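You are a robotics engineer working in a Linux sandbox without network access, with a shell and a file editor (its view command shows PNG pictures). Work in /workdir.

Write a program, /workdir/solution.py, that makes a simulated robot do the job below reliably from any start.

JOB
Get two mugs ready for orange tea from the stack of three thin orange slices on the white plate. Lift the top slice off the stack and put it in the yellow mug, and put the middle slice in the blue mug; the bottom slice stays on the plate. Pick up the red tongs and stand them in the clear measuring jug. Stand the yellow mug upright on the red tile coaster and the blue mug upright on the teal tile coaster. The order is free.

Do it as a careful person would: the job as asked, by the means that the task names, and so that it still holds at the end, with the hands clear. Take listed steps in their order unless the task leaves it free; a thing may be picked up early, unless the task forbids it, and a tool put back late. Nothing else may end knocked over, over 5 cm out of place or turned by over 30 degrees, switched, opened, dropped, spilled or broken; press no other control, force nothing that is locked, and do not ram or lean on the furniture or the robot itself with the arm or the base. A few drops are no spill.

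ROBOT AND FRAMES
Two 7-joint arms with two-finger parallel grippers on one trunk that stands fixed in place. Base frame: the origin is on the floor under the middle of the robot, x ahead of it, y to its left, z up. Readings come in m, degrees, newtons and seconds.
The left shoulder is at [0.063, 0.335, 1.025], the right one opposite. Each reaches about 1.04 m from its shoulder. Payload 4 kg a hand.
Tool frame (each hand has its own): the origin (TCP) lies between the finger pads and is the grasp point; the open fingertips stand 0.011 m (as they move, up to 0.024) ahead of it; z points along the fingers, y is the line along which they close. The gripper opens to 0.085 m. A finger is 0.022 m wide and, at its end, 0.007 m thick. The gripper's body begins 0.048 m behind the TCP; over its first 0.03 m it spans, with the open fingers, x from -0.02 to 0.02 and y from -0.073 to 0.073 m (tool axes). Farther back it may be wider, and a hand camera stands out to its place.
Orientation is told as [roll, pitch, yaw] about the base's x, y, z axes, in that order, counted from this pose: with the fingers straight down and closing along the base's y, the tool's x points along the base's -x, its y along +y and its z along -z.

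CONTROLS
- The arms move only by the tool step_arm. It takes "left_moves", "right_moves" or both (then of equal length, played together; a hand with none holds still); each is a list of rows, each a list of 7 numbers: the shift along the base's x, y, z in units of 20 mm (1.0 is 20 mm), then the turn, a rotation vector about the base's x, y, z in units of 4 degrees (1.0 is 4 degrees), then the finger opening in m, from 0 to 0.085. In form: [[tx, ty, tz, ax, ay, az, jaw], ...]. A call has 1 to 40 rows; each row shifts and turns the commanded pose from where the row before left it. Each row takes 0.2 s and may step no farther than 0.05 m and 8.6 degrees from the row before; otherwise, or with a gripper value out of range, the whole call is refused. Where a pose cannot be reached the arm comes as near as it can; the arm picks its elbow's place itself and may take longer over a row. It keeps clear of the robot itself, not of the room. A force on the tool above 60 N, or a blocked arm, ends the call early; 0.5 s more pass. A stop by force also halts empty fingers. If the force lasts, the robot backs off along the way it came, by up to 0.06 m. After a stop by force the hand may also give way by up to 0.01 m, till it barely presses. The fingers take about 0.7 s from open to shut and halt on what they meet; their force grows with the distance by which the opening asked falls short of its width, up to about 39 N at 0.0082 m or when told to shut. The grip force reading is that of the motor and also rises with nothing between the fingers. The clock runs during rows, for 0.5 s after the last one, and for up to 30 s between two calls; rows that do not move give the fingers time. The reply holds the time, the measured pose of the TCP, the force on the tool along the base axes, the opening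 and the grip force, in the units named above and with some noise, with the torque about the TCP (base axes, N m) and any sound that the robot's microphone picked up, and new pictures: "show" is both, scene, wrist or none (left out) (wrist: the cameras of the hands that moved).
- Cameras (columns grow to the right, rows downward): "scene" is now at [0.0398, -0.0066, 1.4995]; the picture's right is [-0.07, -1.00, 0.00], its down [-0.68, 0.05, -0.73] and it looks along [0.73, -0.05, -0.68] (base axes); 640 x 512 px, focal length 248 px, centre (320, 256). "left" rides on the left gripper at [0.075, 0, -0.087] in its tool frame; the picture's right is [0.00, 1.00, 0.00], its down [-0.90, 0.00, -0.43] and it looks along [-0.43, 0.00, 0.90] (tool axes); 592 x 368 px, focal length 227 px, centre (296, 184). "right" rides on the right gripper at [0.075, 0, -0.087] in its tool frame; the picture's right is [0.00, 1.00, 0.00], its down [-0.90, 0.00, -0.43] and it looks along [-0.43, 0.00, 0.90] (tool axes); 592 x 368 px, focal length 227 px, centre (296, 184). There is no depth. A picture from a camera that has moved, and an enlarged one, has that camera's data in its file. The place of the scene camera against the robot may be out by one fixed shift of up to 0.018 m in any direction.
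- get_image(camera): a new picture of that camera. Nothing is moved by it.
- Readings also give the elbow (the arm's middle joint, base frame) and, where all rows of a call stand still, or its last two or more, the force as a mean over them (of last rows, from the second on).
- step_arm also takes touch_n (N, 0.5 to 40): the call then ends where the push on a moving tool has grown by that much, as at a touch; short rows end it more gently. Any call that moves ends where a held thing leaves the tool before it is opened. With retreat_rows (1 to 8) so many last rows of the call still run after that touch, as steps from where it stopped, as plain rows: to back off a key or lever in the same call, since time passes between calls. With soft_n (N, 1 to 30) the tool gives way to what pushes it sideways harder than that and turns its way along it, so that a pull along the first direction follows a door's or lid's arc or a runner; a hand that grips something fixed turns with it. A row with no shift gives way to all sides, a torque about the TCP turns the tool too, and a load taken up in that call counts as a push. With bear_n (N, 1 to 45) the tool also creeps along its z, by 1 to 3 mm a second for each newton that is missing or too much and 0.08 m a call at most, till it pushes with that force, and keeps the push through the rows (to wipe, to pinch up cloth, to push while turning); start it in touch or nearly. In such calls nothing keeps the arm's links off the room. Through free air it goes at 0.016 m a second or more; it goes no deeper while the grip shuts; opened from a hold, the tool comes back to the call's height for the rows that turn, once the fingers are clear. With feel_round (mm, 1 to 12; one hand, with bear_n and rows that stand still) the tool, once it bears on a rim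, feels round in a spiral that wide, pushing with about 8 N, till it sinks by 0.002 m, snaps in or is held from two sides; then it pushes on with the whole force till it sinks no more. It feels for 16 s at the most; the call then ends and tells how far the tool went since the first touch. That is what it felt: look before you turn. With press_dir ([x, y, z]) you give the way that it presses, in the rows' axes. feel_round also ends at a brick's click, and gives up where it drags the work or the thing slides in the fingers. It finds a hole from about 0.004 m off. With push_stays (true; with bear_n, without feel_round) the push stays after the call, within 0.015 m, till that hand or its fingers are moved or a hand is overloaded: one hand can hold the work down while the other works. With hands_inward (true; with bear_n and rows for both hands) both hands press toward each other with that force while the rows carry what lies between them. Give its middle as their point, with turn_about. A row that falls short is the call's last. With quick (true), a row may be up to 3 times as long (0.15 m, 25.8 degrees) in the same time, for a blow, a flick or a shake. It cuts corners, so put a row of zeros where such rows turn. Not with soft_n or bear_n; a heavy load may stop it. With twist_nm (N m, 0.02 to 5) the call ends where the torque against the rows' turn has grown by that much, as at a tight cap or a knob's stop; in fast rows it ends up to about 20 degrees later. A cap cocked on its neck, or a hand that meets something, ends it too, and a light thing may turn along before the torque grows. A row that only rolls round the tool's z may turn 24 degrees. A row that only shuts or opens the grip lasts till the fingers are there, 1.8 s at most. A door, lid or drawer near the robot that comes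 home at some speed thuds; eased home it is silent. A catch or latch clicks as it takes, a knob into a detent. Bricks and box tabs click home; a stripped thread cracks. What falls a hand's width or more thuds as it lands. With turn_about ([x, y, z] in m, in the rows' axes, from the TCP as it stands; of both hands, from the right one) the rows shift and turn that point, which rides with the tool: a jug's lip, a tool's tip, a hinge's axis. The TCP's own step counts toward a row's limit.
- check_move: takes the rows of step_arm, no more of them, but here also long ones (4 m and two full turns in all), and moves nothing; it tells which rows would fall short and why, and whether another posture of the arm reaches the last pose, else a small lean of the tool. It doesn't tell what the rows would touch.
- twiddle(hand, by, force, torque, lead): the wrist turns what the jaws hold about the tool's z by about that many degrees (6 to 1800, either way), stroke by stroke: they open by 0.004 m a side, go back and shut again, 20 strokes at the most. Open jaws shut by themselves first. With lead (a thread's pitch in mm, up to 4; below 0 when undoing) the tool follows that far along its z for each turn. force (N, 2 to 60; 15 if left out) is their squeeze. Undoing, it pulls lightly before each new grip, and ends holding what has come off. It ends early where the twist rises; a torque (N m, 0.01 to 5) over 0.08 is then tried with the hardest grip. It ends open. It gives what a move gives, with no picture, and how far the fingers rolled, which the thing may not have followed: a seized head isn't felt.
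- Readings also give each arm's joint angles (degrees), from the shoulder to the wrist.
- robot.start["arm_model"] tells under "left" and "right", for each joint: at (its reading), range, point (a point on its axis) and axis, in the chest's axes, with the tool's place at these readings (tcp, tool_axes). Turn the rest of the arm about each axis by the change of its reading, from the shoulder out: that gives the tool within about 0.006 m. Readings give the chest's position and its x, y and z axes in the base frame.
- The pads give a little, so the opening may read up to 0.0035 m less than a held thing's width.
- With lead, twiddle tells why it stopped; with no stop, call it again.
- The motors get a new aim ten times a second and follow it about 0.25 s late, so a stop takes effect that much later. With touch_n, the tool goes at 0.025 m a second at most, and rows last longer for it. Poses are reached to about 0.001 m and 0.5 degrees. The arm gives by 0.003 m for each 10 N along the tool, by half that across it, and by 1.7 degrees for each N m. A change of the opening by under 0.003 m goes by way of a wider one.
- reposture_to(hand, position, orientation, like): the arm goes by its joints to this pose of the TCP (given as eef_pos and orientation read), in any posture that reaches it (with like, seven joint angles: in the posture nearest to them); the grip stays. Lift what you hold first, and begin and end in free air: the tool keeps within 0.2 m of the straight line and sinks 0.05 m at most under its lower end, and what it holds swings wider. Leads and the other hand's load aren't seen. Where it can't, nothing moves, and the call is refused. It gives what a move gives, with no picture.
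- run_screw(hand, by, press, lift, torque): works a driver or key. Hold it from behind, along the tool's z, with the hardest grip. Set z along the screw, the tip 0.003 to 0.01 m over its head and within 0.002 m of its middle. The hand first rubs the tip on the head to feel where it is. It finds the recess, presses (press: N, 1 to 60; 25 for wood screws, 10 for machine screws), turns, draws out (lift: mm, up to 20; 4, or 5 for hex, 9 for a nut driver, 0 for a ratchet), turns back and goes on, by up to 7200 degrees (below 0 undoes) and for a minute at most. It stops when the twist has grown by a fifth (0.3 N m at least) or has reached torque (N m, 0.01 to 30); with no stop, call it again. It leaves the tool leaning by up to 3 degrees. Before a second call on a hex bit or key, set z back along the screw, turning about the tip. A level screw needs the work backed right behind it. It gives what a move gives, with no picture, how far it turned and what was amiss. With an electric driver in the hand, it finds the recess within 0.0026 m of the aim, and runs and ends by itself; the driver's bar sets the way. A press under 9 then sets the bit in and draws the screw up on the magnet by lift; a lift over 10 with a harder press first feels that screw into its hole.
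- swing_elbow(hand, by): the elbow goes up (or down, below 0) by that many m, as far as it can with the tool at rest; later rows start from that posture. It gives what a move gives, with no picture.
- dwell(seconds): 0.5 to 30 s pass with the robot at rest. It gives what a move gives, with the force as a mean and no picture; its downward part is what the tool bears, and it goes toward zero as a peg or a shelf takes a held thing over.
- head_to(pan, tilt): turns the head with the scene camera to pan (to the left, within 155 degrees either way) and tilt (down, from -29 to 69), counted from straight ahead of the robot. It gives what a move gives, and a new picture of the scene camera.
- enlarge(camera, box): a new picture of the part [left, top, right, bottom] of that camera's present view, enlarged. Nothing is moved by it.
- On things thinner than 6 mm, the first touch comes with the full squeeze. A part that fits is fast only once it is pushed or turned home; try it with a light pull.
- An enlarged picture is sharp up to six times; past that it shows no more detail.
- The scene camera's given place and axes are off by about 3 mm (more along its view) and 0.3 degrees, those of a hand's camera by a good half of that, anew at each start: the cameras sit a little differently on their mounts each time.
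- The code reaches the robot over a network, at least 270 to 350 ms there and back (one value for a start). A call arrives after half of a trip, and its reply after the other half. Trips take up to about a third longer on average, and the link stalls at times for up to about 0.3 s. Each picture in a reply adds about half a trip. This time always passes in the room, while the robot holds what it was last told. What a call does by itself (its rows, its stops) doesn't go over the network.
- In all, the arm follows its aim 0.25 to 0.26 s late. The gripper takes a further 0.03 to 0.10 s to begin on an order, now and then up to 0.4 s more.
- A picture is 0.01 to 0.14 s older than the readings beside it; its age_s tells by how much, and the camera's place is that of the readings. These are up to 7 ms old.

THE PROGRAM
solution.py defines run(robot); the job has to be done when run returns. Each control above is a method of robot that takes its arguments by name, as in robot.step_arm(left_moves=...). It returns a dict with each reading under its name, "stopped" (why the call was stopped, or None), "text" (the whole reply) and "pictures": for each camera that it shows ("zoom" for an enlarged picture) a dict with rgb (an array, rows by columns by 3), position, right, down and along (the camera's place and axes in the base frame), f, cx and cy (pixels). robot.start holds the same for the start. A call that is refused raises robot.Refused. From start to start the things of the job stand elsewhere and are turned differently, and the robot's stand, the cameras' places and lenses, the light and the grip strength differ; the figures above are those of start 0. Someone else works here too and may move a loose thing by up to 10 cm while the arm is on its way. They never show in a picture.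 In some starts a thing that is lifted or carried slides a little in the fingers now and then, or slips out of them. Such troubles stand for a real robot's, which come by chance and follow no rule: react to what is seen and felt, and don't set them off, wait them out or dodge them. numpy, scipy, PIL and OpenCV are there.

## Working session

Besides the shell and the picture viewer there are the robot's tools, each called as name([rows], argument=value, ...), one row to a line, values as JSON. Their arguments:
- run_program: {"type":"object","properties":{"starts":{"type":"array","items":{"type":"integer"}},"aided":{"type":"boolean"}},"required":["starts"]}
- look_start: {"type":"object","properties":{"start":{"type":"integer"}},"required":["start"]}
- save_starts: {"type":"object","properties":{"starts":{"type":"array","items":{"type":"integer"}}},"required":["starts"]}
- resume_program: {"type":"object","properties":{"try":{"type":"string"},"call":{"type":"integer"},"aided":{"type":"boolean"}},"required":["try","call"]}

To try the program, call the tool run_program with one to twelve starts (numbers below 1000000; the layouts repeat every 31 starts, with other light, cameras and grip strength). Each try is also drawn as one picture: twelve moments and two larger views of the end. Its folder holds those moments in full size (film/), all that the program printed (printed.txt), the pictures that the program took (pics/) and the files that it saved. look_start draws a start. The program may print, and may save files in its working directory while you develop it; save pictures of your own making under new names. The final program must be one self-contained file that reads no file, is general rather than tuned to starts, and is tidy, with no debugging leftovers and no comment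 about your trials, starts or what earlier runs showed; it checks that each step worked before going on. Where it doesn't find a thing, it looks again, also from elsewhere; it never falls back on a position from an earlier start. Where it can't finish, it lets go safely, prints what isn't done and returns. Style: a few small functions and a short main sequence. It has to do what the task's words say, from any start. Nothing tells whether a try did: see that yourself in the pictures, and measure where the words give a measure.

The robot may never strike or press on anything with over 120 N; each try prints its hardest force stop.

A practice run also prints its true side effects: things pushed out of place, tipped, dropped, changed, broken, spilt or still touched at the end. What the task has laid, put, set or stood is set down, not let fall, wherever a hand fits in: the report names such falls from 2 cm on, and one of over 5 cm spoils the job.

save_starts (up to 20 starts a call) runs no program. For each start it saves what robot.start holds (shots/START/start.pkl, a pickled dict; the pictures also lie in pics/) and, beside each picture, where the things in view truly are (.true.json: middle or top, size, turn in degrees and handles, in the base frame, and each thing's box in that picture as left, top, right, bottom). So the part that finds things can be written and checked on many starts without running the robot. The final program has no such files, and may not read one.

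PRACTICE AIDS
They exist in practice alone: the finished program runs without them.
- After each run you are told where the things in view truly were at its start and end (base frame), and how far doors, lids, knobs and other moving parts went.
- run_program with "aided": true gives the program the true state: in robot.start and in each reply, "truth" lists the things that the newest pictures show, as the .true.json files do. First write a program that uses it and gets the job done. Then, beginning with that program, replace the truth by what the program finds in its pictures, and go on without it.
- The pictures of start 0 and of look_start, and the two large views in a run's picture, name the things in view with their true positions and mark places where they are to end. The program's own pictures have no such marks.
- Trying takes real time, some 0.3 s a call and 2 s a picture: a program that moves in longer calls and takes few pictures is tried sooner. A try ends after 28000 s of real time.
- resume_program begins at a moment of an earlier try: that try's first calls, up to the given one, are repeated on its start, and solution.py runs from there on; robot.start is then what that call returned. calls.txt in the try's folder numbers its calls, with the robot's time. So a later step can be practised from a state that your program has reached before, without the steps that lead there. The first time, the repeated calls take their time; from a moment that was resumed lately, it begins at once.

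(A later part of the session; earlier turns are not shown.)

```bash
cd /workdir && cat src/p0_head.py
```

```text
"""Orange tea: a slice into each mug, the mugs onto their coasters, the tongs into the jug."""
from contextlib import suppress
from copy import copy
from dataclasses import dataclass, replace
from itertools import product

import cv2
import numpy as np
from scipy.ndimage import map_coordinates
from scipy.optimize import minimize
from scipy.spatial.transform import Rotation

# Sizes in m. Heights of things are counted from the counter top.
COUNTER = 0.875
WORK_MIDDLE, WORK_HALF = np.array([0.73, 0.0]), np.array([0.36, 0.72])
MUG_RADIUS, MUG_HEIGHT = 0.039, 0.090
JUG_RADIUS, JUG_HEIGHT, JUG_FLOOR = 0.0585, 0.145, 0.007
SLICE_RADIUS, SLICE_THICK = 0.030, 0.008
PLATE_RADIUS, PLATE_HEIGHT, PLATE_FLOOR = 0.110, 0.017, 0.005
TILE_HALF, TILE_HEIGHT = 0.044, 0.008
TRAY_LENGTH, TRAY_WIDTH = 0.39, 0.21
TONGS_HINGE, TONGS_TIP, TONGS_AXIS = -0.147, 0.132, 0.012
UPPER_ARM, FOREARM, HAND, OPEN = 0.4209, 0.3146, 0.3096, 0.085
CAMERA = np.array([0.075, 0.0, -0.087])  # the hand camera's place in the tool's axes
AHEAD, LEFT, UP = np.eye(3)
BARRED = 100.0  # the cost of a pose that touches something or is out of reach


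class Trouble(Exception):
    """A step cannot go on as planned."""


@dataclass
class Thing:
    """Something found: its place, its turn in degrees, and how well it matched."""
    at: np.ndarray
    turn: float = 0.0
    match: float = 0.0


# ---------------------------------------------------------------- geometry; all of it takes arrays of cases

def heading(degrees):
    """Level unit vectors that point at these angles."""
    angle = np.radians(degrees)
    return np.stack([np.cos(angle), np.sin(angle), np.zeros_like(angle)], -1)


def bearing(vector):
    return np.degrees(np.arctan2(vector[..., 1], vector[..., 0]))


def apart(a, b):
    """Distance seen from above."""
    return np.hypot(a[..., 0] - b[..., 0], a[..., 1] - b[..., 1])


def ramp(value, low, high):
    return np.clip((value - low) / (high - low), 0, 1)


def unit(vector):
    return vector / (np.linalg.norm(vector, axis=-1, keepdims=True) + 1e-12)


def cases(*options):
    """Every combination of the options, as one array for each."""
    return np.array(list(product(*options)), float).T


def turned(axis, degrees):
    vector = axis * np.asarray(degrees)[..., None]
    return Rotation.from_rotvec(vector.reshape(-1, 3), degrees=True).as_matrix().reshape(vector.shape + (3,))


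def turn_between(start, goal):
    """The rotation vectors, in degrees, that lead from one pose to another."""
    change = goal[..., :3, :3] @ np.swapaxes(start[..., :3, :3], -1, -2)
    return Rotation.from_matrix(change.reshape(-1, 3, 3)).as_rotvec(degrees=True).reshape(change.shape[:-1])


def aimed(azimuth, tilt):
    """The hand tilted from straight down toward the azimuth, its camera on the upper side."""
    return turned(UP, azimuth) @ turned(-LEFT, tilt) @ np.diag([1.0, -1.0, -1.0])


def pose(position, rotation):
    matrix = np.zeros(np.broadcast_shapes(np.shape(position)[:-1], rotation.shape[:-2]) + (4, 4))
    matrix[..., :3, :3], matrix[..., :3, 3], matrix[..., 3, 3] = rotation, position, 1
    return matrix


def spot(poses):
    return poses[..., :3, 3]


def shifted(poses, offset):
    return pose(spot(poses) + offset, poses[..., :3, :3])


def raised(poses, height):
    return shifted(poses, np.multiply.outer(height, UP))


def backed(poses, distance):
    return shifted(poses, -np.asarray(distance)[..., None] * poses[..., :3, 2])


def blend(start, goal, share):
    position = spot(start) + np.asarray(share)[..., None] * (spot(goal) - spot(start))
    return pose(position, turned(turn_between(start, goal), share) @ start[..., :3, :3])


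def track(stops, step):
    """Poses from the first stop through the others, at most this far and 7 degrees apart, with a rest at the end."""
    parts = [stops[0][None]]
    for start, goal in zip(stops, stops[1:]):
        length = max(np.linalg.norm(spot(goal) - spot(start)) / step, np.linalg.norm(turn_between(start, goal)) / 7)
        parts.append(blend(start, goal, np.linspace(0, 1, int(np.ceil(length - 0.01)) + 1)[1:]))
    return np.concatenate(parts + [stops[-1][None]])


def rows_through(poses, jaws):
    """The rows of step_arm that lead from the first pose through the others."""
    turns = turn_between(poses[:-1], poses[1:])
    return np.c_[np.diff(spot(poses), axis=0) / 0.02, turns / 4, np.broadcast_to(jaws, len(turns))]


def carried(poses, points):
    """Points that are given in the axes of these poses, in the axes that the poses are given in."""
    return points[..., :3] @ np.swapaxes(poses[..., :3, :3], -1, -2) + spot(poses)[..., None, :]


# ---------------------------------------------------------------- shapes

def ring(radius, height, ball):
    """A ring of balls (x, y, z, radius) that reaches out to this radius."""
    return np.c_[heading(np.arange(0, 360, 36)) * (radius - ball) + height * UP, np.full(10, ball)]


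def tongs_half_gap(along):
    """Half the gap of the open tongs at this distance from their middle toward the tips."""
    return 0.0198 + 0.11 * along


def finger_reach(jaw):
    """How far the fingertips stand ahead of the TCP at this opening."""
    return 0.011 + 0.05715 * (np.sqrt(1 - (jaw / 2 / 0.05715 - 0.0958) ** 2) - 0.7627)


def hand_body(jaw):
    """The hand with its cameras and wrist, as balls in the tool's axes."""
    tip, half = finger_reach(jaw), jaw / 2
    pairs = [(x, half + 0.0035, tip - 0.0035, 0.0035) for x in (-0.0075, 0.0075)]
    pairs += [(0, half + 0.002, tip - 0.018, 0.009), (0, half + 0.007, tip - 0.036, 0.012),
              (0, half + 0.014, tip - 0.062, 0.017), (0, 0.036 + 0.4 * half, -0.075, 0.02), (0, 0.016, -0.068, 0.02),
              (0.078, 0.012, -0.105, 0.026), (-0.044, 0.012, -0.095, 0.021), (0.055, 0.028, -0.165, 0.028)]
    wrist = [(0, 0, z, radius) for z, radius in ((-0.105, 0.042), (-0.15, 0.044), (-0.2, 0.048), (-0.255, 0.05))]
    return np.vstack([pairs, np.multiply(pairs, (1, -1, 1, 1)), wrist])


# Things as balls: the mug and the stack from the counter, the slice from its face, the tongs from their lower end.
MUG_WALL = np.vstack([ring(0.04, 0.084, 0.006), ring(0.04, 0.055, 0.01), ring(0.04, 0.028, 0.01), ring(0.03, 0.006, 0.006)])
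MUG_BODY = np.vstack([MUG_WALL, [(0.066, 0, 0.07, 0.012), (0.066, 0, 0.045, 0.012)]])
SLICE_BODY = ring(SLICE_RADIUS, -SLICE_THICK / 2, SLICE_THICK / 2)
STACK_BODY = np.vstack([ring(SLICE_RADIUS + 0.002, PLATE_FLOOR + count * SLICE_THICK, 0.002) for count in (0, 3)])
TONGS_BODY = np.array([(-x, 0, 0, 0.012) for x in np.linspace(0.012, TONGS_TIP - TONGS_HINGE - 0.012, 14)])

# Things in the way, as upright boxes with round corners, counted from the thing's place and along its turn:
# middle (x, y), half sides (x, y), rounding, bottom, top.
MUG_HANDLE = (0.058, 0, 0.013, 0, 0.007, 0.02, 0.084)
BOXES = {"mug": [(0, 0, 0, 0, 0.04, 0, MUG_HEIGHT), MUG_HANDLE], "handle": [MUG_HANDLE],
         "jug": [(0, 0, 0, 0, 0.06, 0, JUG_HEIGHT), (0.015, 0, 0.074, 0, 0.014, 0, JUG_HEIGHT)],
         "coaster": [(0, 0, TILE_HALF, TILE_HALF, 0, 0, TILE_HEIGHT)],
         "plate": [(0, 0, 0, 0, PLATE_RADIUS, 0, PLATE_HEIGHT)],
         "stack": [(0, 0, 0, 0, SLICE_RADIUS, -0.03, 0)], "slice": [(0, 0, 0, 0, SLICE_RADIUS, -0.03, 0)],
         "tongs": [(-0.075, 0, 0.06, 0, 0.018, 0, 0.024), (0.06, 0, 0.07, 0.03, 0.006, 0, 0.03)],
         "mouth": [(0, 0, 0, 0, 0.03, 0, 0.17)],
         "spine": [(0, 0, 0.135, 0, 0.003, 0, 0.026)],
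         "stood": [(0, 0, 0, 0, 0.125, JUG_HEIGHT + 0.02, 0.28)],
         "tray": [(0, TRAY_WIDTH / 2, TRAY_LENGTH / 2, TRAY_WIDTH / 2, 0, 0, 0.07),
                  (-0.08, TRAY_WIDTH / 2, 0.095, 0.08, 0, 0, 0.2), (0.1, TRAY_WIDTH / 2, 0, 0, 0.06, 0, 0.11)],
         "counter": [(0, 0, 0.4, 2, 0, -0.9, 0)]}



def boxes_of(things):
    """The things' boxes, as rows of x, y, cosine, sine, half x, half y, rounding, bottom, top."""
    rows = []
    for name, thing in things.items():
        ahead, left = heading(thing.turn), heading(thing.turn + 90)
        for x, y, *sides, bottom, top in BOXES[name.split()[-1]]:
            middle = thing.at + x * ahead + y * left
            rows.append((*middle[:2], *ahead[:2], *sides, middle[2] + bottom, middle[2] + top))
    return np.array(rows, np.float32).reshape(-1, 9)


def gaps(points, boxes):
    """The distance of each point from each box."""
    x, y, cosine, sine, half_x, half_y, rounding, bottom, top = boxes.T
    points = points.astype(np.float32)
    dx, dy, z = points[..., :1] - x, points[..., 1:2] - y, points[..., 2:]
    beside = np.hypot((abs(cosine * dx + sine * dy) - half_x).clip(0), (abs(cosine * dy - sine * dx) - half_y).clip(0))
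    return np.hypot((beside - rounding).clip(0), np.maximum(z - top, bottom - z).clip(0))
```

```bash
cd /workdir && cat src/p1_vision.py
```

```text
# ---------------------------------------------------------------- pictures

class View:
    """A picture of a hand camera with its colour maps. `free` is 1 where the hand does not cover it."""

    def __init__(self, picture, jaw, shift=0.0, cast=None):
        self.eye, self.focal = np.array(picture["position"]) + shift, picture["f"]
        lens = np.array([[self.focal, 0, picture["cx"] - 0.5], [0, self.focal, picture["cy"] - 0.5], [0, 0, 1]])
        self.matrix = lens @ np.array([picture[axis] for axis in ("right", "down", "along")])
        self.log = np.log(cv2.GaussianBlur(picture["rgb"].astype(np.float32), (0, 0), 0.6) + 8)
        self.light = self.log.mean(2)
        self.free = np.ones_like(self.light)
        finger = np.array([(-0.4, 1.2), (-0.4, 0.56), (-0.02, 0.56), (-0.02, 0.06), (0.13, 0.06), (0.33, 0.3),
                           (0.62, 0.38), (1.7, 1.2)]) + (4 * jaw, 0)
        for side in (1, -1):
            cv2.fillPoly(self.free, [np.rint(finger * (side, 1) * self.focal + lens[:2, 2]).astype(np.int32)], 0.0)
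        chroma = self.log[..., :2] - self.log[..., 1:]
        self.cast = self.counter_value(chroma) if cast is None else cast
        a, b = np.moveaxis(chroma - self.cast, 2, 0)
        warm, orange = ramp(b - a, 0.05, 0.2) * ramp(b, 0.1, 0.25), ramp(a - 0.16 * b, 0.03, 0.11)
        self.colour = {"red": ramp(a - b, 0.12, 0.35), "teal": ramp(b - a, 0.12, 0.3) * ramp(-a, 0.2, 0.35),
                       "blue": ramp(-a - b, 0.4, 0.65) * ramp(a - b, -0.2, -0.1),
                       "yellow": warm * (1 - orange), "orange": warm * orange, "ruddy": a + b}

    def counter_value(self, image):
        """The image's usual value on the bare counter; colours are taken against the counter's hue."""
        patch = (0, WORK_MIDDLE, WORK_HALF - (0.1, 0.3), 0.01)
        brown = self.overhead(self.log[..., 0] - self.log[..., 2], *patch) > 0.15
        return np.median(self.overhead(image, *patch)[brown], 0)

    def pixels(self, points):
        ray = (points - self.eye) @ self.matrix.T
        return ray[..., :2] / np.maximum(ray[..., 2:], 1e-3)

    def sample(self, image, points):
        """The image's values where these points of the room appear, 0 outside of it."""
        u, v = np.moveaxis(self.pixels(points), -1, 0)
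        return map_coordinates(image, [v, u], order=1)

    def overhead(self, image, height, middle, half, step, border=cv2.BORDER_CONSTANT):
        """The image laid onto a level plane: rows run along x, columns along y."""
        corner = np.append(middle[:2] - half, COUNTER + height)
        warp = self.matrix @ np.column_stack([(0, step, 0), (step, 0, 0), corner - self.eye])
        rows, columns = np.rint(2 * np.broadcast_to(half, 2) / step).astype(int) + 1
        return cv2.warpPerspective(image, warp, (columns, rows), borderMode=border,
                                   flags=cv2.INTER_LINEAR | cv2.WARP_INVERSE_MAP)

    def without(self, *bodies):
        """This view with what these bodies hide left out. A body is a pose and its balls."""
        view = copy(self)
        view.free = self.free.copy()
        for frame, balls in (body for body in bodies if len(body[1])):
            points = carried(frame, balls)[:, None] + 1.4 * balls[:, 3, None, None] * np.vstack([np.eye(3), -np.eye(3)])
            outline = self.pixels(points.reshape(-1, 3)).clip(-2000, 2000)
            cv2.fillConvexPoly(view.free, cv2.convexHull(np.rint(outline).astype(np.int32)), 0.0)
        return view

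    def beside_mugs(self, feet):
        return self.without(*[(pose(foot, np.eye(3)), MUG_WALL) for foot in feet])

    def tint(self, colour):
        return self.colour[colour] * self.free

    def along_edges(self, lines):
        """How well each straight row of points runs along an edge of the picture, from -1 (across) to 1."""
        cosine, sine = edge_angles(self.log, 1, self.free, 0.04)
        du, dv = np.moveaxis(self.pixels(lines[..., -1:, :]) - self.pixels(lines[..., :1, :]), -1, 0)
        twice = 2 * np.arctan2(du, dv)
        return -(self.sample(cosine, lines) * np.cos(twice) + self.sample(sine, lines) * np.sin(twice)).mean(-1)


def edge_angles(image, gain, free, faint):
    """Cosine and sine of twice the angle across the image's edges, from down to right; small where they are faint."""
    down, right = (cv2.Sobel(image, -1, *order, scale=gain / 8) for order in ((0, 1), (1, 0)))
    dd, rr, dr = (cv2.transform(square, np.ones((1, 3))) for square in (down * down, right * right, down * right))
    scale = free / (dd + rr + faint ** 2)
    return (dd - rr) * scale, 2 * dr * scale


@dataclass
class Search:
    """A grid of places on the counter; its methods rate all of them at once."""
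    middle: np.ndarray
    half: np.ndarray
    step: float
    reach: float = 0.075  # how far round a place its rating looks

    def __post_init__(self):
        self.pad = int(self.reach / self.step)

    def flat(self, view, image, height, border=cv2.BORDER_CONSTANT):
        return view.overhead(image, height, self.middle, self.half + self.pad * self.step, self.step, border)

    def cells(self, reach):
        n = int(reach / self.step) + 1
        return np.mgrid[-n:n + 1, -n:n + 1] * self.step

    def within(self, distance, limit):
        return ramp(limit - distance, -self.step, self.step)

    def band(self, inner, outer):
        """A ring-shaped weight that sums to 1."""
        radius = np.hypot(*self.cells(outer))
        weight = self.within(radius, outer) - self.within(radius, inner)
        return weight / weight.sum()

    def correlate(self, image, kernel):
        full = cv2.filter2D(np.float32(image), cv2.CV_32F, kernel, borderType=cv2.BORDER_CONSTANT)
        return full[self.pad:-self.pad, self.pad:-self.pad]

    def share(self, view, colour, height, inner, outer):
        """How much of a ring at this height has the colour."""
        return self.correlate(self.flat(view, view.tint(colour), height), self.band(inner, outer))

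    def verdict(self, views, colour, height):
        """A map of this height: 1 where the views show the colour, -1 where they show another, 0 where it is hidden."""
        seen = sum(self.flat(view, view.free, height) for view in views)
        return (2 * sum(self.flat(view, view.tint(colour), height) for view in views) - seen) / seen.clip(1)

    def circle(self, view, height, inner, outer, faint):
        """How much of a ring at this height lies on edges that run along it."""
        pixel = np.linalg.norm(view.eye - np.append(self.middle[:2], COUNTER + height)) / view.focal
        flat = self.flat(view, cv2.GaussianBlur(view.log, (0, 0), 0.4 * self.step / pixel), height, cv2.BORDER_REPLICATE)
        cosine, sine = edge_angles(flat, max(pixel / self.step, 1), self.flat(view, view.free, height), faint)
        weight, (x, y) = self.band(inner, outer), self.cells(outer)
        twice = 2 * np.arctan2(y, x)
        return (self.correlate(cosine, weight * np.cos(twice)) + self.correlate(sine, weight * np.sin(twice))).clip(0)

    def off(self, boxes, distance):
        """True at the places that are at least this far from all the boxes."""
        x, y = (m + np.arange(np.rint(2 * h / self.step) + 1) * self.step - h
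                for m, h in zip(self.middle, np.broadcast_to(self.half, 2)))
        return (gaps(np.stack(np.broadcast_arrays(x[:, None], y, COUNTER), -1), boxes) >= distance).all(-1)

    def best(self, rating, turn=0.0):
        cell = np.unravel_index(np.argmax(rating), rating.shape)
        place = self.middle[:2] - self.half + np.array(cell) * self.step
        return Thing(np.append(place, COUNTER), turn, float(rating[cell]))

    def best_turned(self, image, kernel, turns):
        """The best place and turn for a kernel that is given as a function of the turn."""
        return max((self.best(self.correlate(image, kernel(turn)), turn) for turn in turns), key=lambda t: t.match)

    def turned(self, reach, turn):
        """The cells of a kernel in the axes of a turned thing."""
        (x, y), (c, s, _) = self.cells(reach), heading(turn)
        return c * x + s * y, c * y - s * x


def search_area(near, within, step):
    return Search(WORK_MIDDLE, WORK_HALF, step) if near is None else Search(near, within, step)


def locate(rate, near, within):
    """The best place for a rating, anywhere or near a point: first coarsely, then finely."""
    coarse = search_area(near, within, 0.0025 if near is None else 0.002)
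    fine = Search(coarse.best(rate(coarse)).at, 0.004, 0.0005)
    return fine.best(rate(fine))


def camera_shift(views, tools):
    """How far a hand camera sits from its given place (tool axes), told by the lit sides of the open pads."""
    y0, y1, z0, z1 = 0.0435, 0.0495, -0.0259, 0.0086
    edges = [(y, z, dy, 0) for y, dy in ((y0, 1), (y1, -1)) for z in np.linspace(z0, z1, 12)[1:-1]]
    edges += [(y, z, 0, dz) for z, dz in ((z0, 1), (z1, -1)) for y in np.linspace(y0, y1, 7)[1:-1]]
    points = np.array([(0.011, side * y, z) for y, z, _, _ in edges for side in (1, -1)])
    inward = np.array([(0, side * dy, dz) for _, _, dy, dz in edges for side in (1, -1)]) * 0.0008
    shift = np.zeros(3)
    for step, count in ((0.001, 7), (0.00025, 5)):
        shifts = shift + step * np.array(list(product(range(-count, count + 1), repeat=3)))
        contrast = 0
        for view, tool in zip(views, tools):
            inside, outside = (view.sample(view.light, (points + s - shifts[:, None]) @ tool[:3, :3].T + tool[:3, 3])
                               for s in (inward, -inward))
            contrast += np.tanh(2 * (inside - outside)).mean(1)
        shift = shifts[np.argmax(contrast)]
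    return shift


# ---------------------------------------------------------------- finding the things

def find_mug(views, colour, near=None, within=0.14, foot=0.0):
    """An upright mug: a round rim above a wall of its colour. Its turn is the handle's direction."""
    def rate(search):
        def in_view(view):
            rim = search.circle(view, foot + MUG_HEIGHT, 0.0362, 0.0402, 0.12)
            wall = np.max([search.share(view, colour, foot + h, 0.036, 0.040) for h in (0.05, 0.089)], 0)
            inside = search.share(view, colour, foot + MUG_HEIGHT, 0.026, 0.033)
            return rim * ramp(wall - 0.7 * inside, 0.02, 0.25)
        return np.max([in_view(view) for view in views], 0)

    mug = locate(rate, near, within)
    mug.at = mug.at + foot * UP
    turns = np.arange(-180, 180, 4.0)
    handle = np.array([(0.050, 0.078), (0.060, 0.078), (0.069, 0.073), (0.073, 0.064),
                       (0.073, 0.052), (0.070, 0.040), (0.062, 0.032), (0.052, 0.028)])
    points = mug.at + heading(turns)[:, None] * handle[:, :1] + handle[:, 1:] * UP
    votes = sum(view.sample((view.colour[colour] - 0.12) * view.beside_mugs([mug.at]).free, points).sum(1) for view in views)
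    mug.turn = turns[np.argmax(votes + np.roll(votes, 1) + np.roll(votes, -1))]
    return mug


def find_coaster(views, colour, near=None, within=0.14):
    """A square of this colour round a white ring. Its match is that of the part that is not hidden."""
    def fit(search, turns):
        def tile(turn):
            x, y = search.turned(1.42 * TILE_HALF, turn)
            weight = search.within(np.maximum(abs(x), abs(y)), TILE_HALF) - search.within(np.hypot(x, y), 0.027)
            return weight / weight.sum()

        verdict = search.verdict(views, colour, TILE_HEIGHT)
        best = search.best_turned(verdict, tile, turns)
        return replace(best, match=best.match / max(search.correlate(verdict != 0, tile(best.turn)).max(), 0.25))

    rough = fit(search_area(near, within, 0.003), np.arange(0, 90, 7.5))
    return fit(Search(rough.at, 0.006, 0.001), rough.turn + np.arange(-6, 7, 2))


def find_jug(views, taken, near=None, within=0.14):
    """The clear jug: its faint rim above the ring of its base. Its turn is the handle's direction."""
    def rate(search):
        both = sum(search.circle(view, JUG_HEIGHT, JUG_RADIUS - 0.002, JUG_RADIUS + 0.002, 0.04)
                   * search.circle(view, 0.004, 0.039, 0.049, 0.04) for view in views)
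        return np.sqrt(both) * search.off(taken, 0.035)

    jug = locate(rate, near, within)
    handle = [((0.064, 0.010, 0.126), (0.086, 0.010, 0.126), 2), ((0.091, 0.008, 0.115), (0.089, 0.008, 0.03), 1)]
    spout = [((-0.052, 0.028, 0.145), (-0.069, 0.007, 0.145), 1), ((-0.058, 0.004, 0.145), (-0.055, 0.02, 0.145), -0.5)]
    turns = np.arange(-180, 180, 3.0)
    frames = pose(jug.at, turned(UP, turns))
    lines = np.array([carried(frames, np.linspace(start, end, 12) * (1, side, 1))
                      for start, end, _ in handle + spout for side in (1, -1)])
    votes = np.repeat([weight for *_, weight in handle + spout], 2) @ sum(view.along_edges(lines) for view in views)
    jug.turn = turns[np.argmax(votes + np.roll(votes, 1) + np.roll(votes, -1))]
    return jug


def find_tongs(views, near=None, within=0.2):
    """The tongs lying open: two thin red arms that meet. Their turn points from the hinge to the tips."""
    along = np.r_[np.arange(-0.112, 0.033, 0.004), np.arange(0.038, 0.078, 0.008), np.arange(0.08, 0.13, 0.004)]
    red = np.where((along < 0.034) | (along > 0.079), 1.0, -0.5)
    marks = [(s, side * (tongs_half_gap(s) + out), weight * share) for s, weight in zip(along, red)
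             for side in (1, -1) for out, share in ((0, 1), (0.017, -0.8 * (weight > 0)))]
    marks += [(s, 0, 2.0) for s in (-0.14, -0.133, -0.126)] + [(s, 0, -1.5) for s in np.arange(0.03, 0.13, 0.008)]
    marks = np.array(marks)
    weights, height = marks[:, 2] / marks[:, 2].clip(0).sum(), TONGS_AXIS
    search = search_area(near, within, 0.004)
    soft = [cv2.GaussianBlur(view.tint("red"), (0, 0), 1.0) for view in views]

    def outline(turn):
        return marks[:, :1] * heading(turn) + marks[:, 1:2] * heading(turn + 90)

    def kernel(turn):
        cells = np.zeros((81, 81), np.float32)
        np.add.at(cells, tuple((40 + np.rint(outline(turn)[:, :2] / search.step).astype(int)).T), weights)
        return cells

    def misfit(change):
        points = rough.at + (change[0], change[1], height) + outline(rough.turn + 500 * change[2])
        return -np.max([view.sample(image, points) for view, image in zip(views, soft)], 0) @ weights

    redness = np.max([search.flat(view, image, height) for view, image in zip(views, soft)], 0)
    rough = search.best_turned(cv2.GaussianBlur(redness, (0, 0), 0.7), kernel, np.arange(-180, 180, 3.0))
    fit = minimize(misfit, np.zeros(3), method="Nelder-Mead",
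                   options={"initial_simplex": 0.003 * np.eye(4, 3), "xatol": 1e-4, "fatol": 1e-3})
    return Thing(rough.at + (fit.x[0], fit.x[1], 0), rough.turn + 500 * fit.x[2], -fit.fun)


def find_slices(views, top, taken, near=None, within=0.14):
    """The orange outline of a slice or stack that is about this high. Its place is the middle of its face."""
    def rate(search):
        verdict = search.verdict(views, "orange", (top + PLATE_FLOOR) / 2)
        around = search.correlate(verdict.clip(0), search.band(SLICE_RADIUS, SLICE_RADIUS + 0.01))
        return (search.correlate(verdict, search.band(-1, SLICE_RADIUS)) - around) * search.off(taken, 0.06)

    found = locate(rate, near, within)
    return replace(found, at=found.at + top * UP)


def find_plate(views, near=None, within=0.14):
    search = replace(search_area(near, within, 0.003), reach=PLATE_RADIUS + 0.01)
    return search.best(np.max([search.circle(view, PLATE_HEIGHT, PLATE_RADIUS - 0.003, PLATE_RADIUS + 0.001, 0.2)
                               for view in views], 0))


def find_tray(views, near=None):
    """The tray of bottles, by its dark right wall on the lighter counter. Its place is the middle of that wall."""
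    search = Search(WORK_MIDDLE + (0, 0.3), np.array([0.1, 0.4]), 0.004, TRAY_LENGTH / 2 + 0.04)
    dark = [ramp(view.counter_value(view.light) - view.light, 0.45, 0.9) for view in views]
    darkness = sum(search.flat(view, (2 * image - 1) * view.free, 0) for view, image in zip(views, dark)).clip(-1, 1)
    x, y = search.cells(TRAY_LENGTH / 2 + 0.03)
    wall = (abs(x) < TRAY_LENGTH / 2) & (y >= 0) & (y < 0.04)
    beside = (y > -0.03) & (y < 0.04) & ~wall
    return search.best(search.correlate(darkness, (wall / wall.sum() - beside / beside.sum()) / 2))


def find_stood_tongs(views, jug):
    """The tongs standing in the jug on either end: two red arms that rise from its floor and lean on its rim."""
    along = np.r_[np.arange(-0.13, 0.033, 0.008), np.arange(0.085, 0.13, 0.008)]
    arms = np.array([(s, side * tongs_half_gap(s), 0) for s in along for side in (1, -1)])
    soft = [cv2.GaussianBlur(view.tint("red"), (0, 0), 1.5) for view in views]

    def redness(end, x, y, toward, lean, spin):
        frames = pose(jug.at + np.stack([x, y, JUG_FLOOR + 0 * x], -1),
                      turned(heading(toward + 90), lean) @ turned(UP, spin) @ turned(LEFT, 90 * end))
        points = carried(frames, arms - (TONGS_TIP if end > 0 else TONGS_HINGE) * AHEAD)
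        seen = sum(view.sample(view.free, points) for view in views)
        return (sum(view.sample(image, points) for view, image in zip(views, soft)) / np.maximum(seen, 1)).mean(-1)

    feet = np.arange(-0.036, 0.04, 0.012)
    ways = cases(feet, feet, range(0, 360, 10), range(12, 36, 4), range(0, 180, 30))
    ways = ways[:, apart(ways[:2].T + np.tan(np.radians(ways[3, :, None])) * 0.138 * heading(ways[2])[:, :2], 0 * UP) < 0.06]
    return replace(jug, match=max(redness(end, *ways).max() for end in (1, -1)))


def disc(middle, radius):
    """Points that fill a level circle."""
    x, y = cases(*[np.linspace(-radius, radius, 41)] * 2)
    return (middle + np.c_[x, y, 0 * x])[np.hypot(x, y) <= radius]
```

```bash
cd /workdir && cat src/p2_arm.py
```

```text
# ---------------------------------------------------------------- the arms

REST, REST_JOINTS = pose((0.35, 0.6, 1.25), aimed(40, 20)), [-40, 0, 0, 75, 0, 88, 0]  # of the left arm
MIRROR = np.diag([1.0, -1.0, 1.0, 1.0])


def margins(centres, radii, boxes):
    """The room between some balls and each box: below 0 they touch, from 1 on there is plenty."""
    return ((gaps(centres, boxes) - radii[..., None]).min(-2) - 0.001) / 0.03


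def cost_of(margin):
    """Grows as margins get small, and passes BARRED where one of them is used up."""
    return ((1 - margin.clip(max=1)) ** 2).sum(-1) + BARRED * (margin < 0).any(-1)


class Arm:
    """One arm with its hand camera. `aim` is the commanded pose, `load` what the hand holds (balls, tool axes)."""
    DOWN = np.diag([-1.0, 1.0, -1.0])  # the tool's axes at which its orientation reads zero

    def __init__(self, robot, side):
        self.robot, self.side, self.reading = robot, side, robot.start
        self.shoulder = np.array([0.063, 0.335 if side == "left" else -0.335, 1.025])
        self.rest = REST if side == "left" else MIRROR @ REST @ MIRROR
        self.aim, self.jaw, self.load = self.measured(), OPEN, np.zeros((0, 4))
        self.cast = self.camera = None

    def read(self, name):
        return self.reading[f"{self.side}_{name}"]

    def measured(self):
        turn = Rotation.from_euler("xyz", self.read("orientation"), degrees=True).as_matrix()
        return pose(self.read("eef_pos"), turn @ self.DOWN)

    def limits(self, poses):
        """Margins to the limits of reach and wrist, and points along the arm with its elbow up."""
        fingers = poses[..., :3, 2]
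        wrist = spot(poses) - HAND * fingers
        reach = np.linalg.norm(wrist - self.shoulder, axis=-1, keepdims=True)
        outward = unit(wrist - self.shoulder)
        hinge = unit(np.cross(UP, outward))
        along = ((UPPER_ARM ** 2 - FOREARM ** 2 + reach ** 2) / (2 * reach)).clip(max=UPPER_ARM)
        elbow = self.shoulder + along * outward + np.sqrt(UPPER_ARM ** 2 - along ** 2) * np.cross(outward, hinge)
        forearm = unit(wrist - elbow)
        bend_axis = unit(np.cross(forearm, fingers))

        def angle(start, end, axis):
            return np.degrees(np.arctan2((np.cross(start, end) * axis).sum(-1), (start * end).sum(-1)))
        bend, roll = angle(forearm, fingers, bend_axis), angle(bend_axis, -poses[..., :3, 1], fingers)
        twist = (angle(hinge, bend_axis, forearm) + roll + 180) % 360 - 180
        twist = np.maximum(abs(twist), abs(roll) * (bend > 35))
        room = [(0.718 - reach[..., 0]) / 0.04, (apart(wrist, self.shoulder) - 0.1) / 0.08,
                (reach[..., 0] - 0.3) / 0.05, (113 - bend) / 15, (150 - twist) / 70]
        links = [wrist, (2 * wrist + elbow) / 3, (wrist + 2 * elbow) / 3, elbow, (2 * elbow + self.shoulder) / 3]
        return np.stack(room, -1), np.stack(links, -2)

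    def cost(self, poses, balls, boxes):
        """How awkward each pose is for the arm and for these balls, which ride with the tool."""
        room, links = self.limits(poses)
        clear = np.minimum(margins(carried(poses, balls), balls[..., 3], boxes), margins(links, np.full(5, 0.06), boxes))
        return cost_of(np.concatenate([room, clear], -1))

    def send(self, poses, jaws=None, **options):
        """Steps through the poses, one a row. Tells whether the arm was stopped or fell short."""
        rows = rows_through(np.concatenate([self.aim[None], poses]), self.jaw if jaws is None else jaws)
        self.aim, self.jaw = poses[-1], rows[-1, -1]
        for first in range(0, len(rows), 40):
            self.reading = self.robot.step_arm(**{f"{self.side}_moves": rows[first:first + 40].tolist()}, **options)
            if self.reading["stopped"] or "out of reach" in self.reading["text"]:
                self.aim = self.measured()
                return True
        return False

    def move(self, *goals, step=0.015):
        if self.send(track([self.aim, *goals], step)[1:]):
            raise Trouble(f"the {self.side} arm fell short or was stopped: {self.reading['stopped']}")

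    def feel(self, goal, force, step=0.003):
        """Goes slowly toward the goal, allowing for how far the arm stands off its aim. Tells whether it touched."""
        goal = shifted(goal, spot(self.aim) - spot(self.measured()))
        return self.send(track([self.aim, goal], step)[1:], touch_n=force)

    def grip(self, jaw):
        """Sets the opening and tells the width reached."""
        self.send(np.stack([self.aim] * 2), jaw)
        return self.read("width")

    def holds(self):
        return len(self.load) > 0 and self.read("width") > self.jaw + 0.001

    def route(self, goal, boxes):
        """The cheapest way to the goal, round or over things. A load is kept low, and over the counter."""
        start, laden = self.aim, len(self.load) > 0
        level, pull = cases(np.arange(0.95, 1.36, 0.05), (0.0, 0.06, 0.14))
        over = [raised(pulled, (level - spot(pulled)[:, 2]).clip(0))
                for pulled in (backed(end, pull * (spot(end)[2] < level)) for end in (start, goal))]
        share, *aside = cases((0.0, 0.3), *[(-0.18, -0.11, -0.05, 0, 0.05, 0.11, 0.18)] * 2)
        across = heading(bearing(spot(goal) - spot(start)) + 90)
        round_ = [shifted(blend(start, goal, s), a[:, None] * across) for s, a in zip((share, 1 - share), aside)]
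        ways = np.stack(np.broadcast_arrays(start, *map(np.concatenate, zip(over, round_)), goal), 1)
        poses = blend(ways[:, :-1, None], ways[:, 1:, None], np.linspace(0, 1, 11)[1:]).reshape(len(ways), -1, 4, 4)
        lengths = np.linalg.norm(np.diff(spot(ways), axis=1), axis=-1)
        strain = self.cost(poses, np.vstack([hand_body(self.jaw), self.load]), boxes)
        cost = (strain * np.repeat(lengths + 0.02, 10, 1)).sum(1) + lengths.sum(1)
        if laden:
            cost += 5 * spot(poses)[..., 2].max(1) + 30 * (abs(spot(poses)[..., 0] - WORK_MIDDLE[0]).max(1) - 0.28).clip(0)
        best = np.argmin(cost)
        if goal is not self.rest and (strain[best, 5:] >= BARRED).any():
            raise Trouble(f"the {self.side} arm finds no free way")
        return ways[best, 1:]

    def travel(self, goal, boxes):
        self.move(*self.route(goal, boxes), step=0.022 if len(self.load) else 0.04)

    def raise_elbow(self):
        with suppress(self.robot.Refused):
            self.reading = self.robot.swing_elbow(hand=self.side, by=0.2)

    def unwind(self):
        """Goes by the joints to the pose and posture of rest."""
        orientation = Rotation.from_matrix(self.rest[:3, :3] @ self.DOWN).as_euler("xyz", degrees=True)
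        self.reading = self.robot.reposture_to(hand=self.side, position=spot(self.rest).tolist(),
                                               orientation=orientation.tolist(), like=REST_JOINTS)
        self.aim = self.rest

    def view(self, reading):
        """The hand camera's view in this reading. The first one also measures the camera's place and colour cast."""
        self.reading = reading
        picture, tool = reading["pictures"][self.side], self.measured()
        if self.camera is None:
            first = View(picture, self.jaw)
            self.cast, self.camera = first.cast, camera_shift([first], [tool])
        return View(picture, self.jaw, tool[:3, :3] @ self.camera, self.cast)

    def look(self):
        if self.send(self.aim[None], show="wrist"):
            raise Trouble(f"the {self.side} arm was stopped: {self.reading['stopped']}")
        return self.view(self.reading).without((self.measured(), self.load))
```

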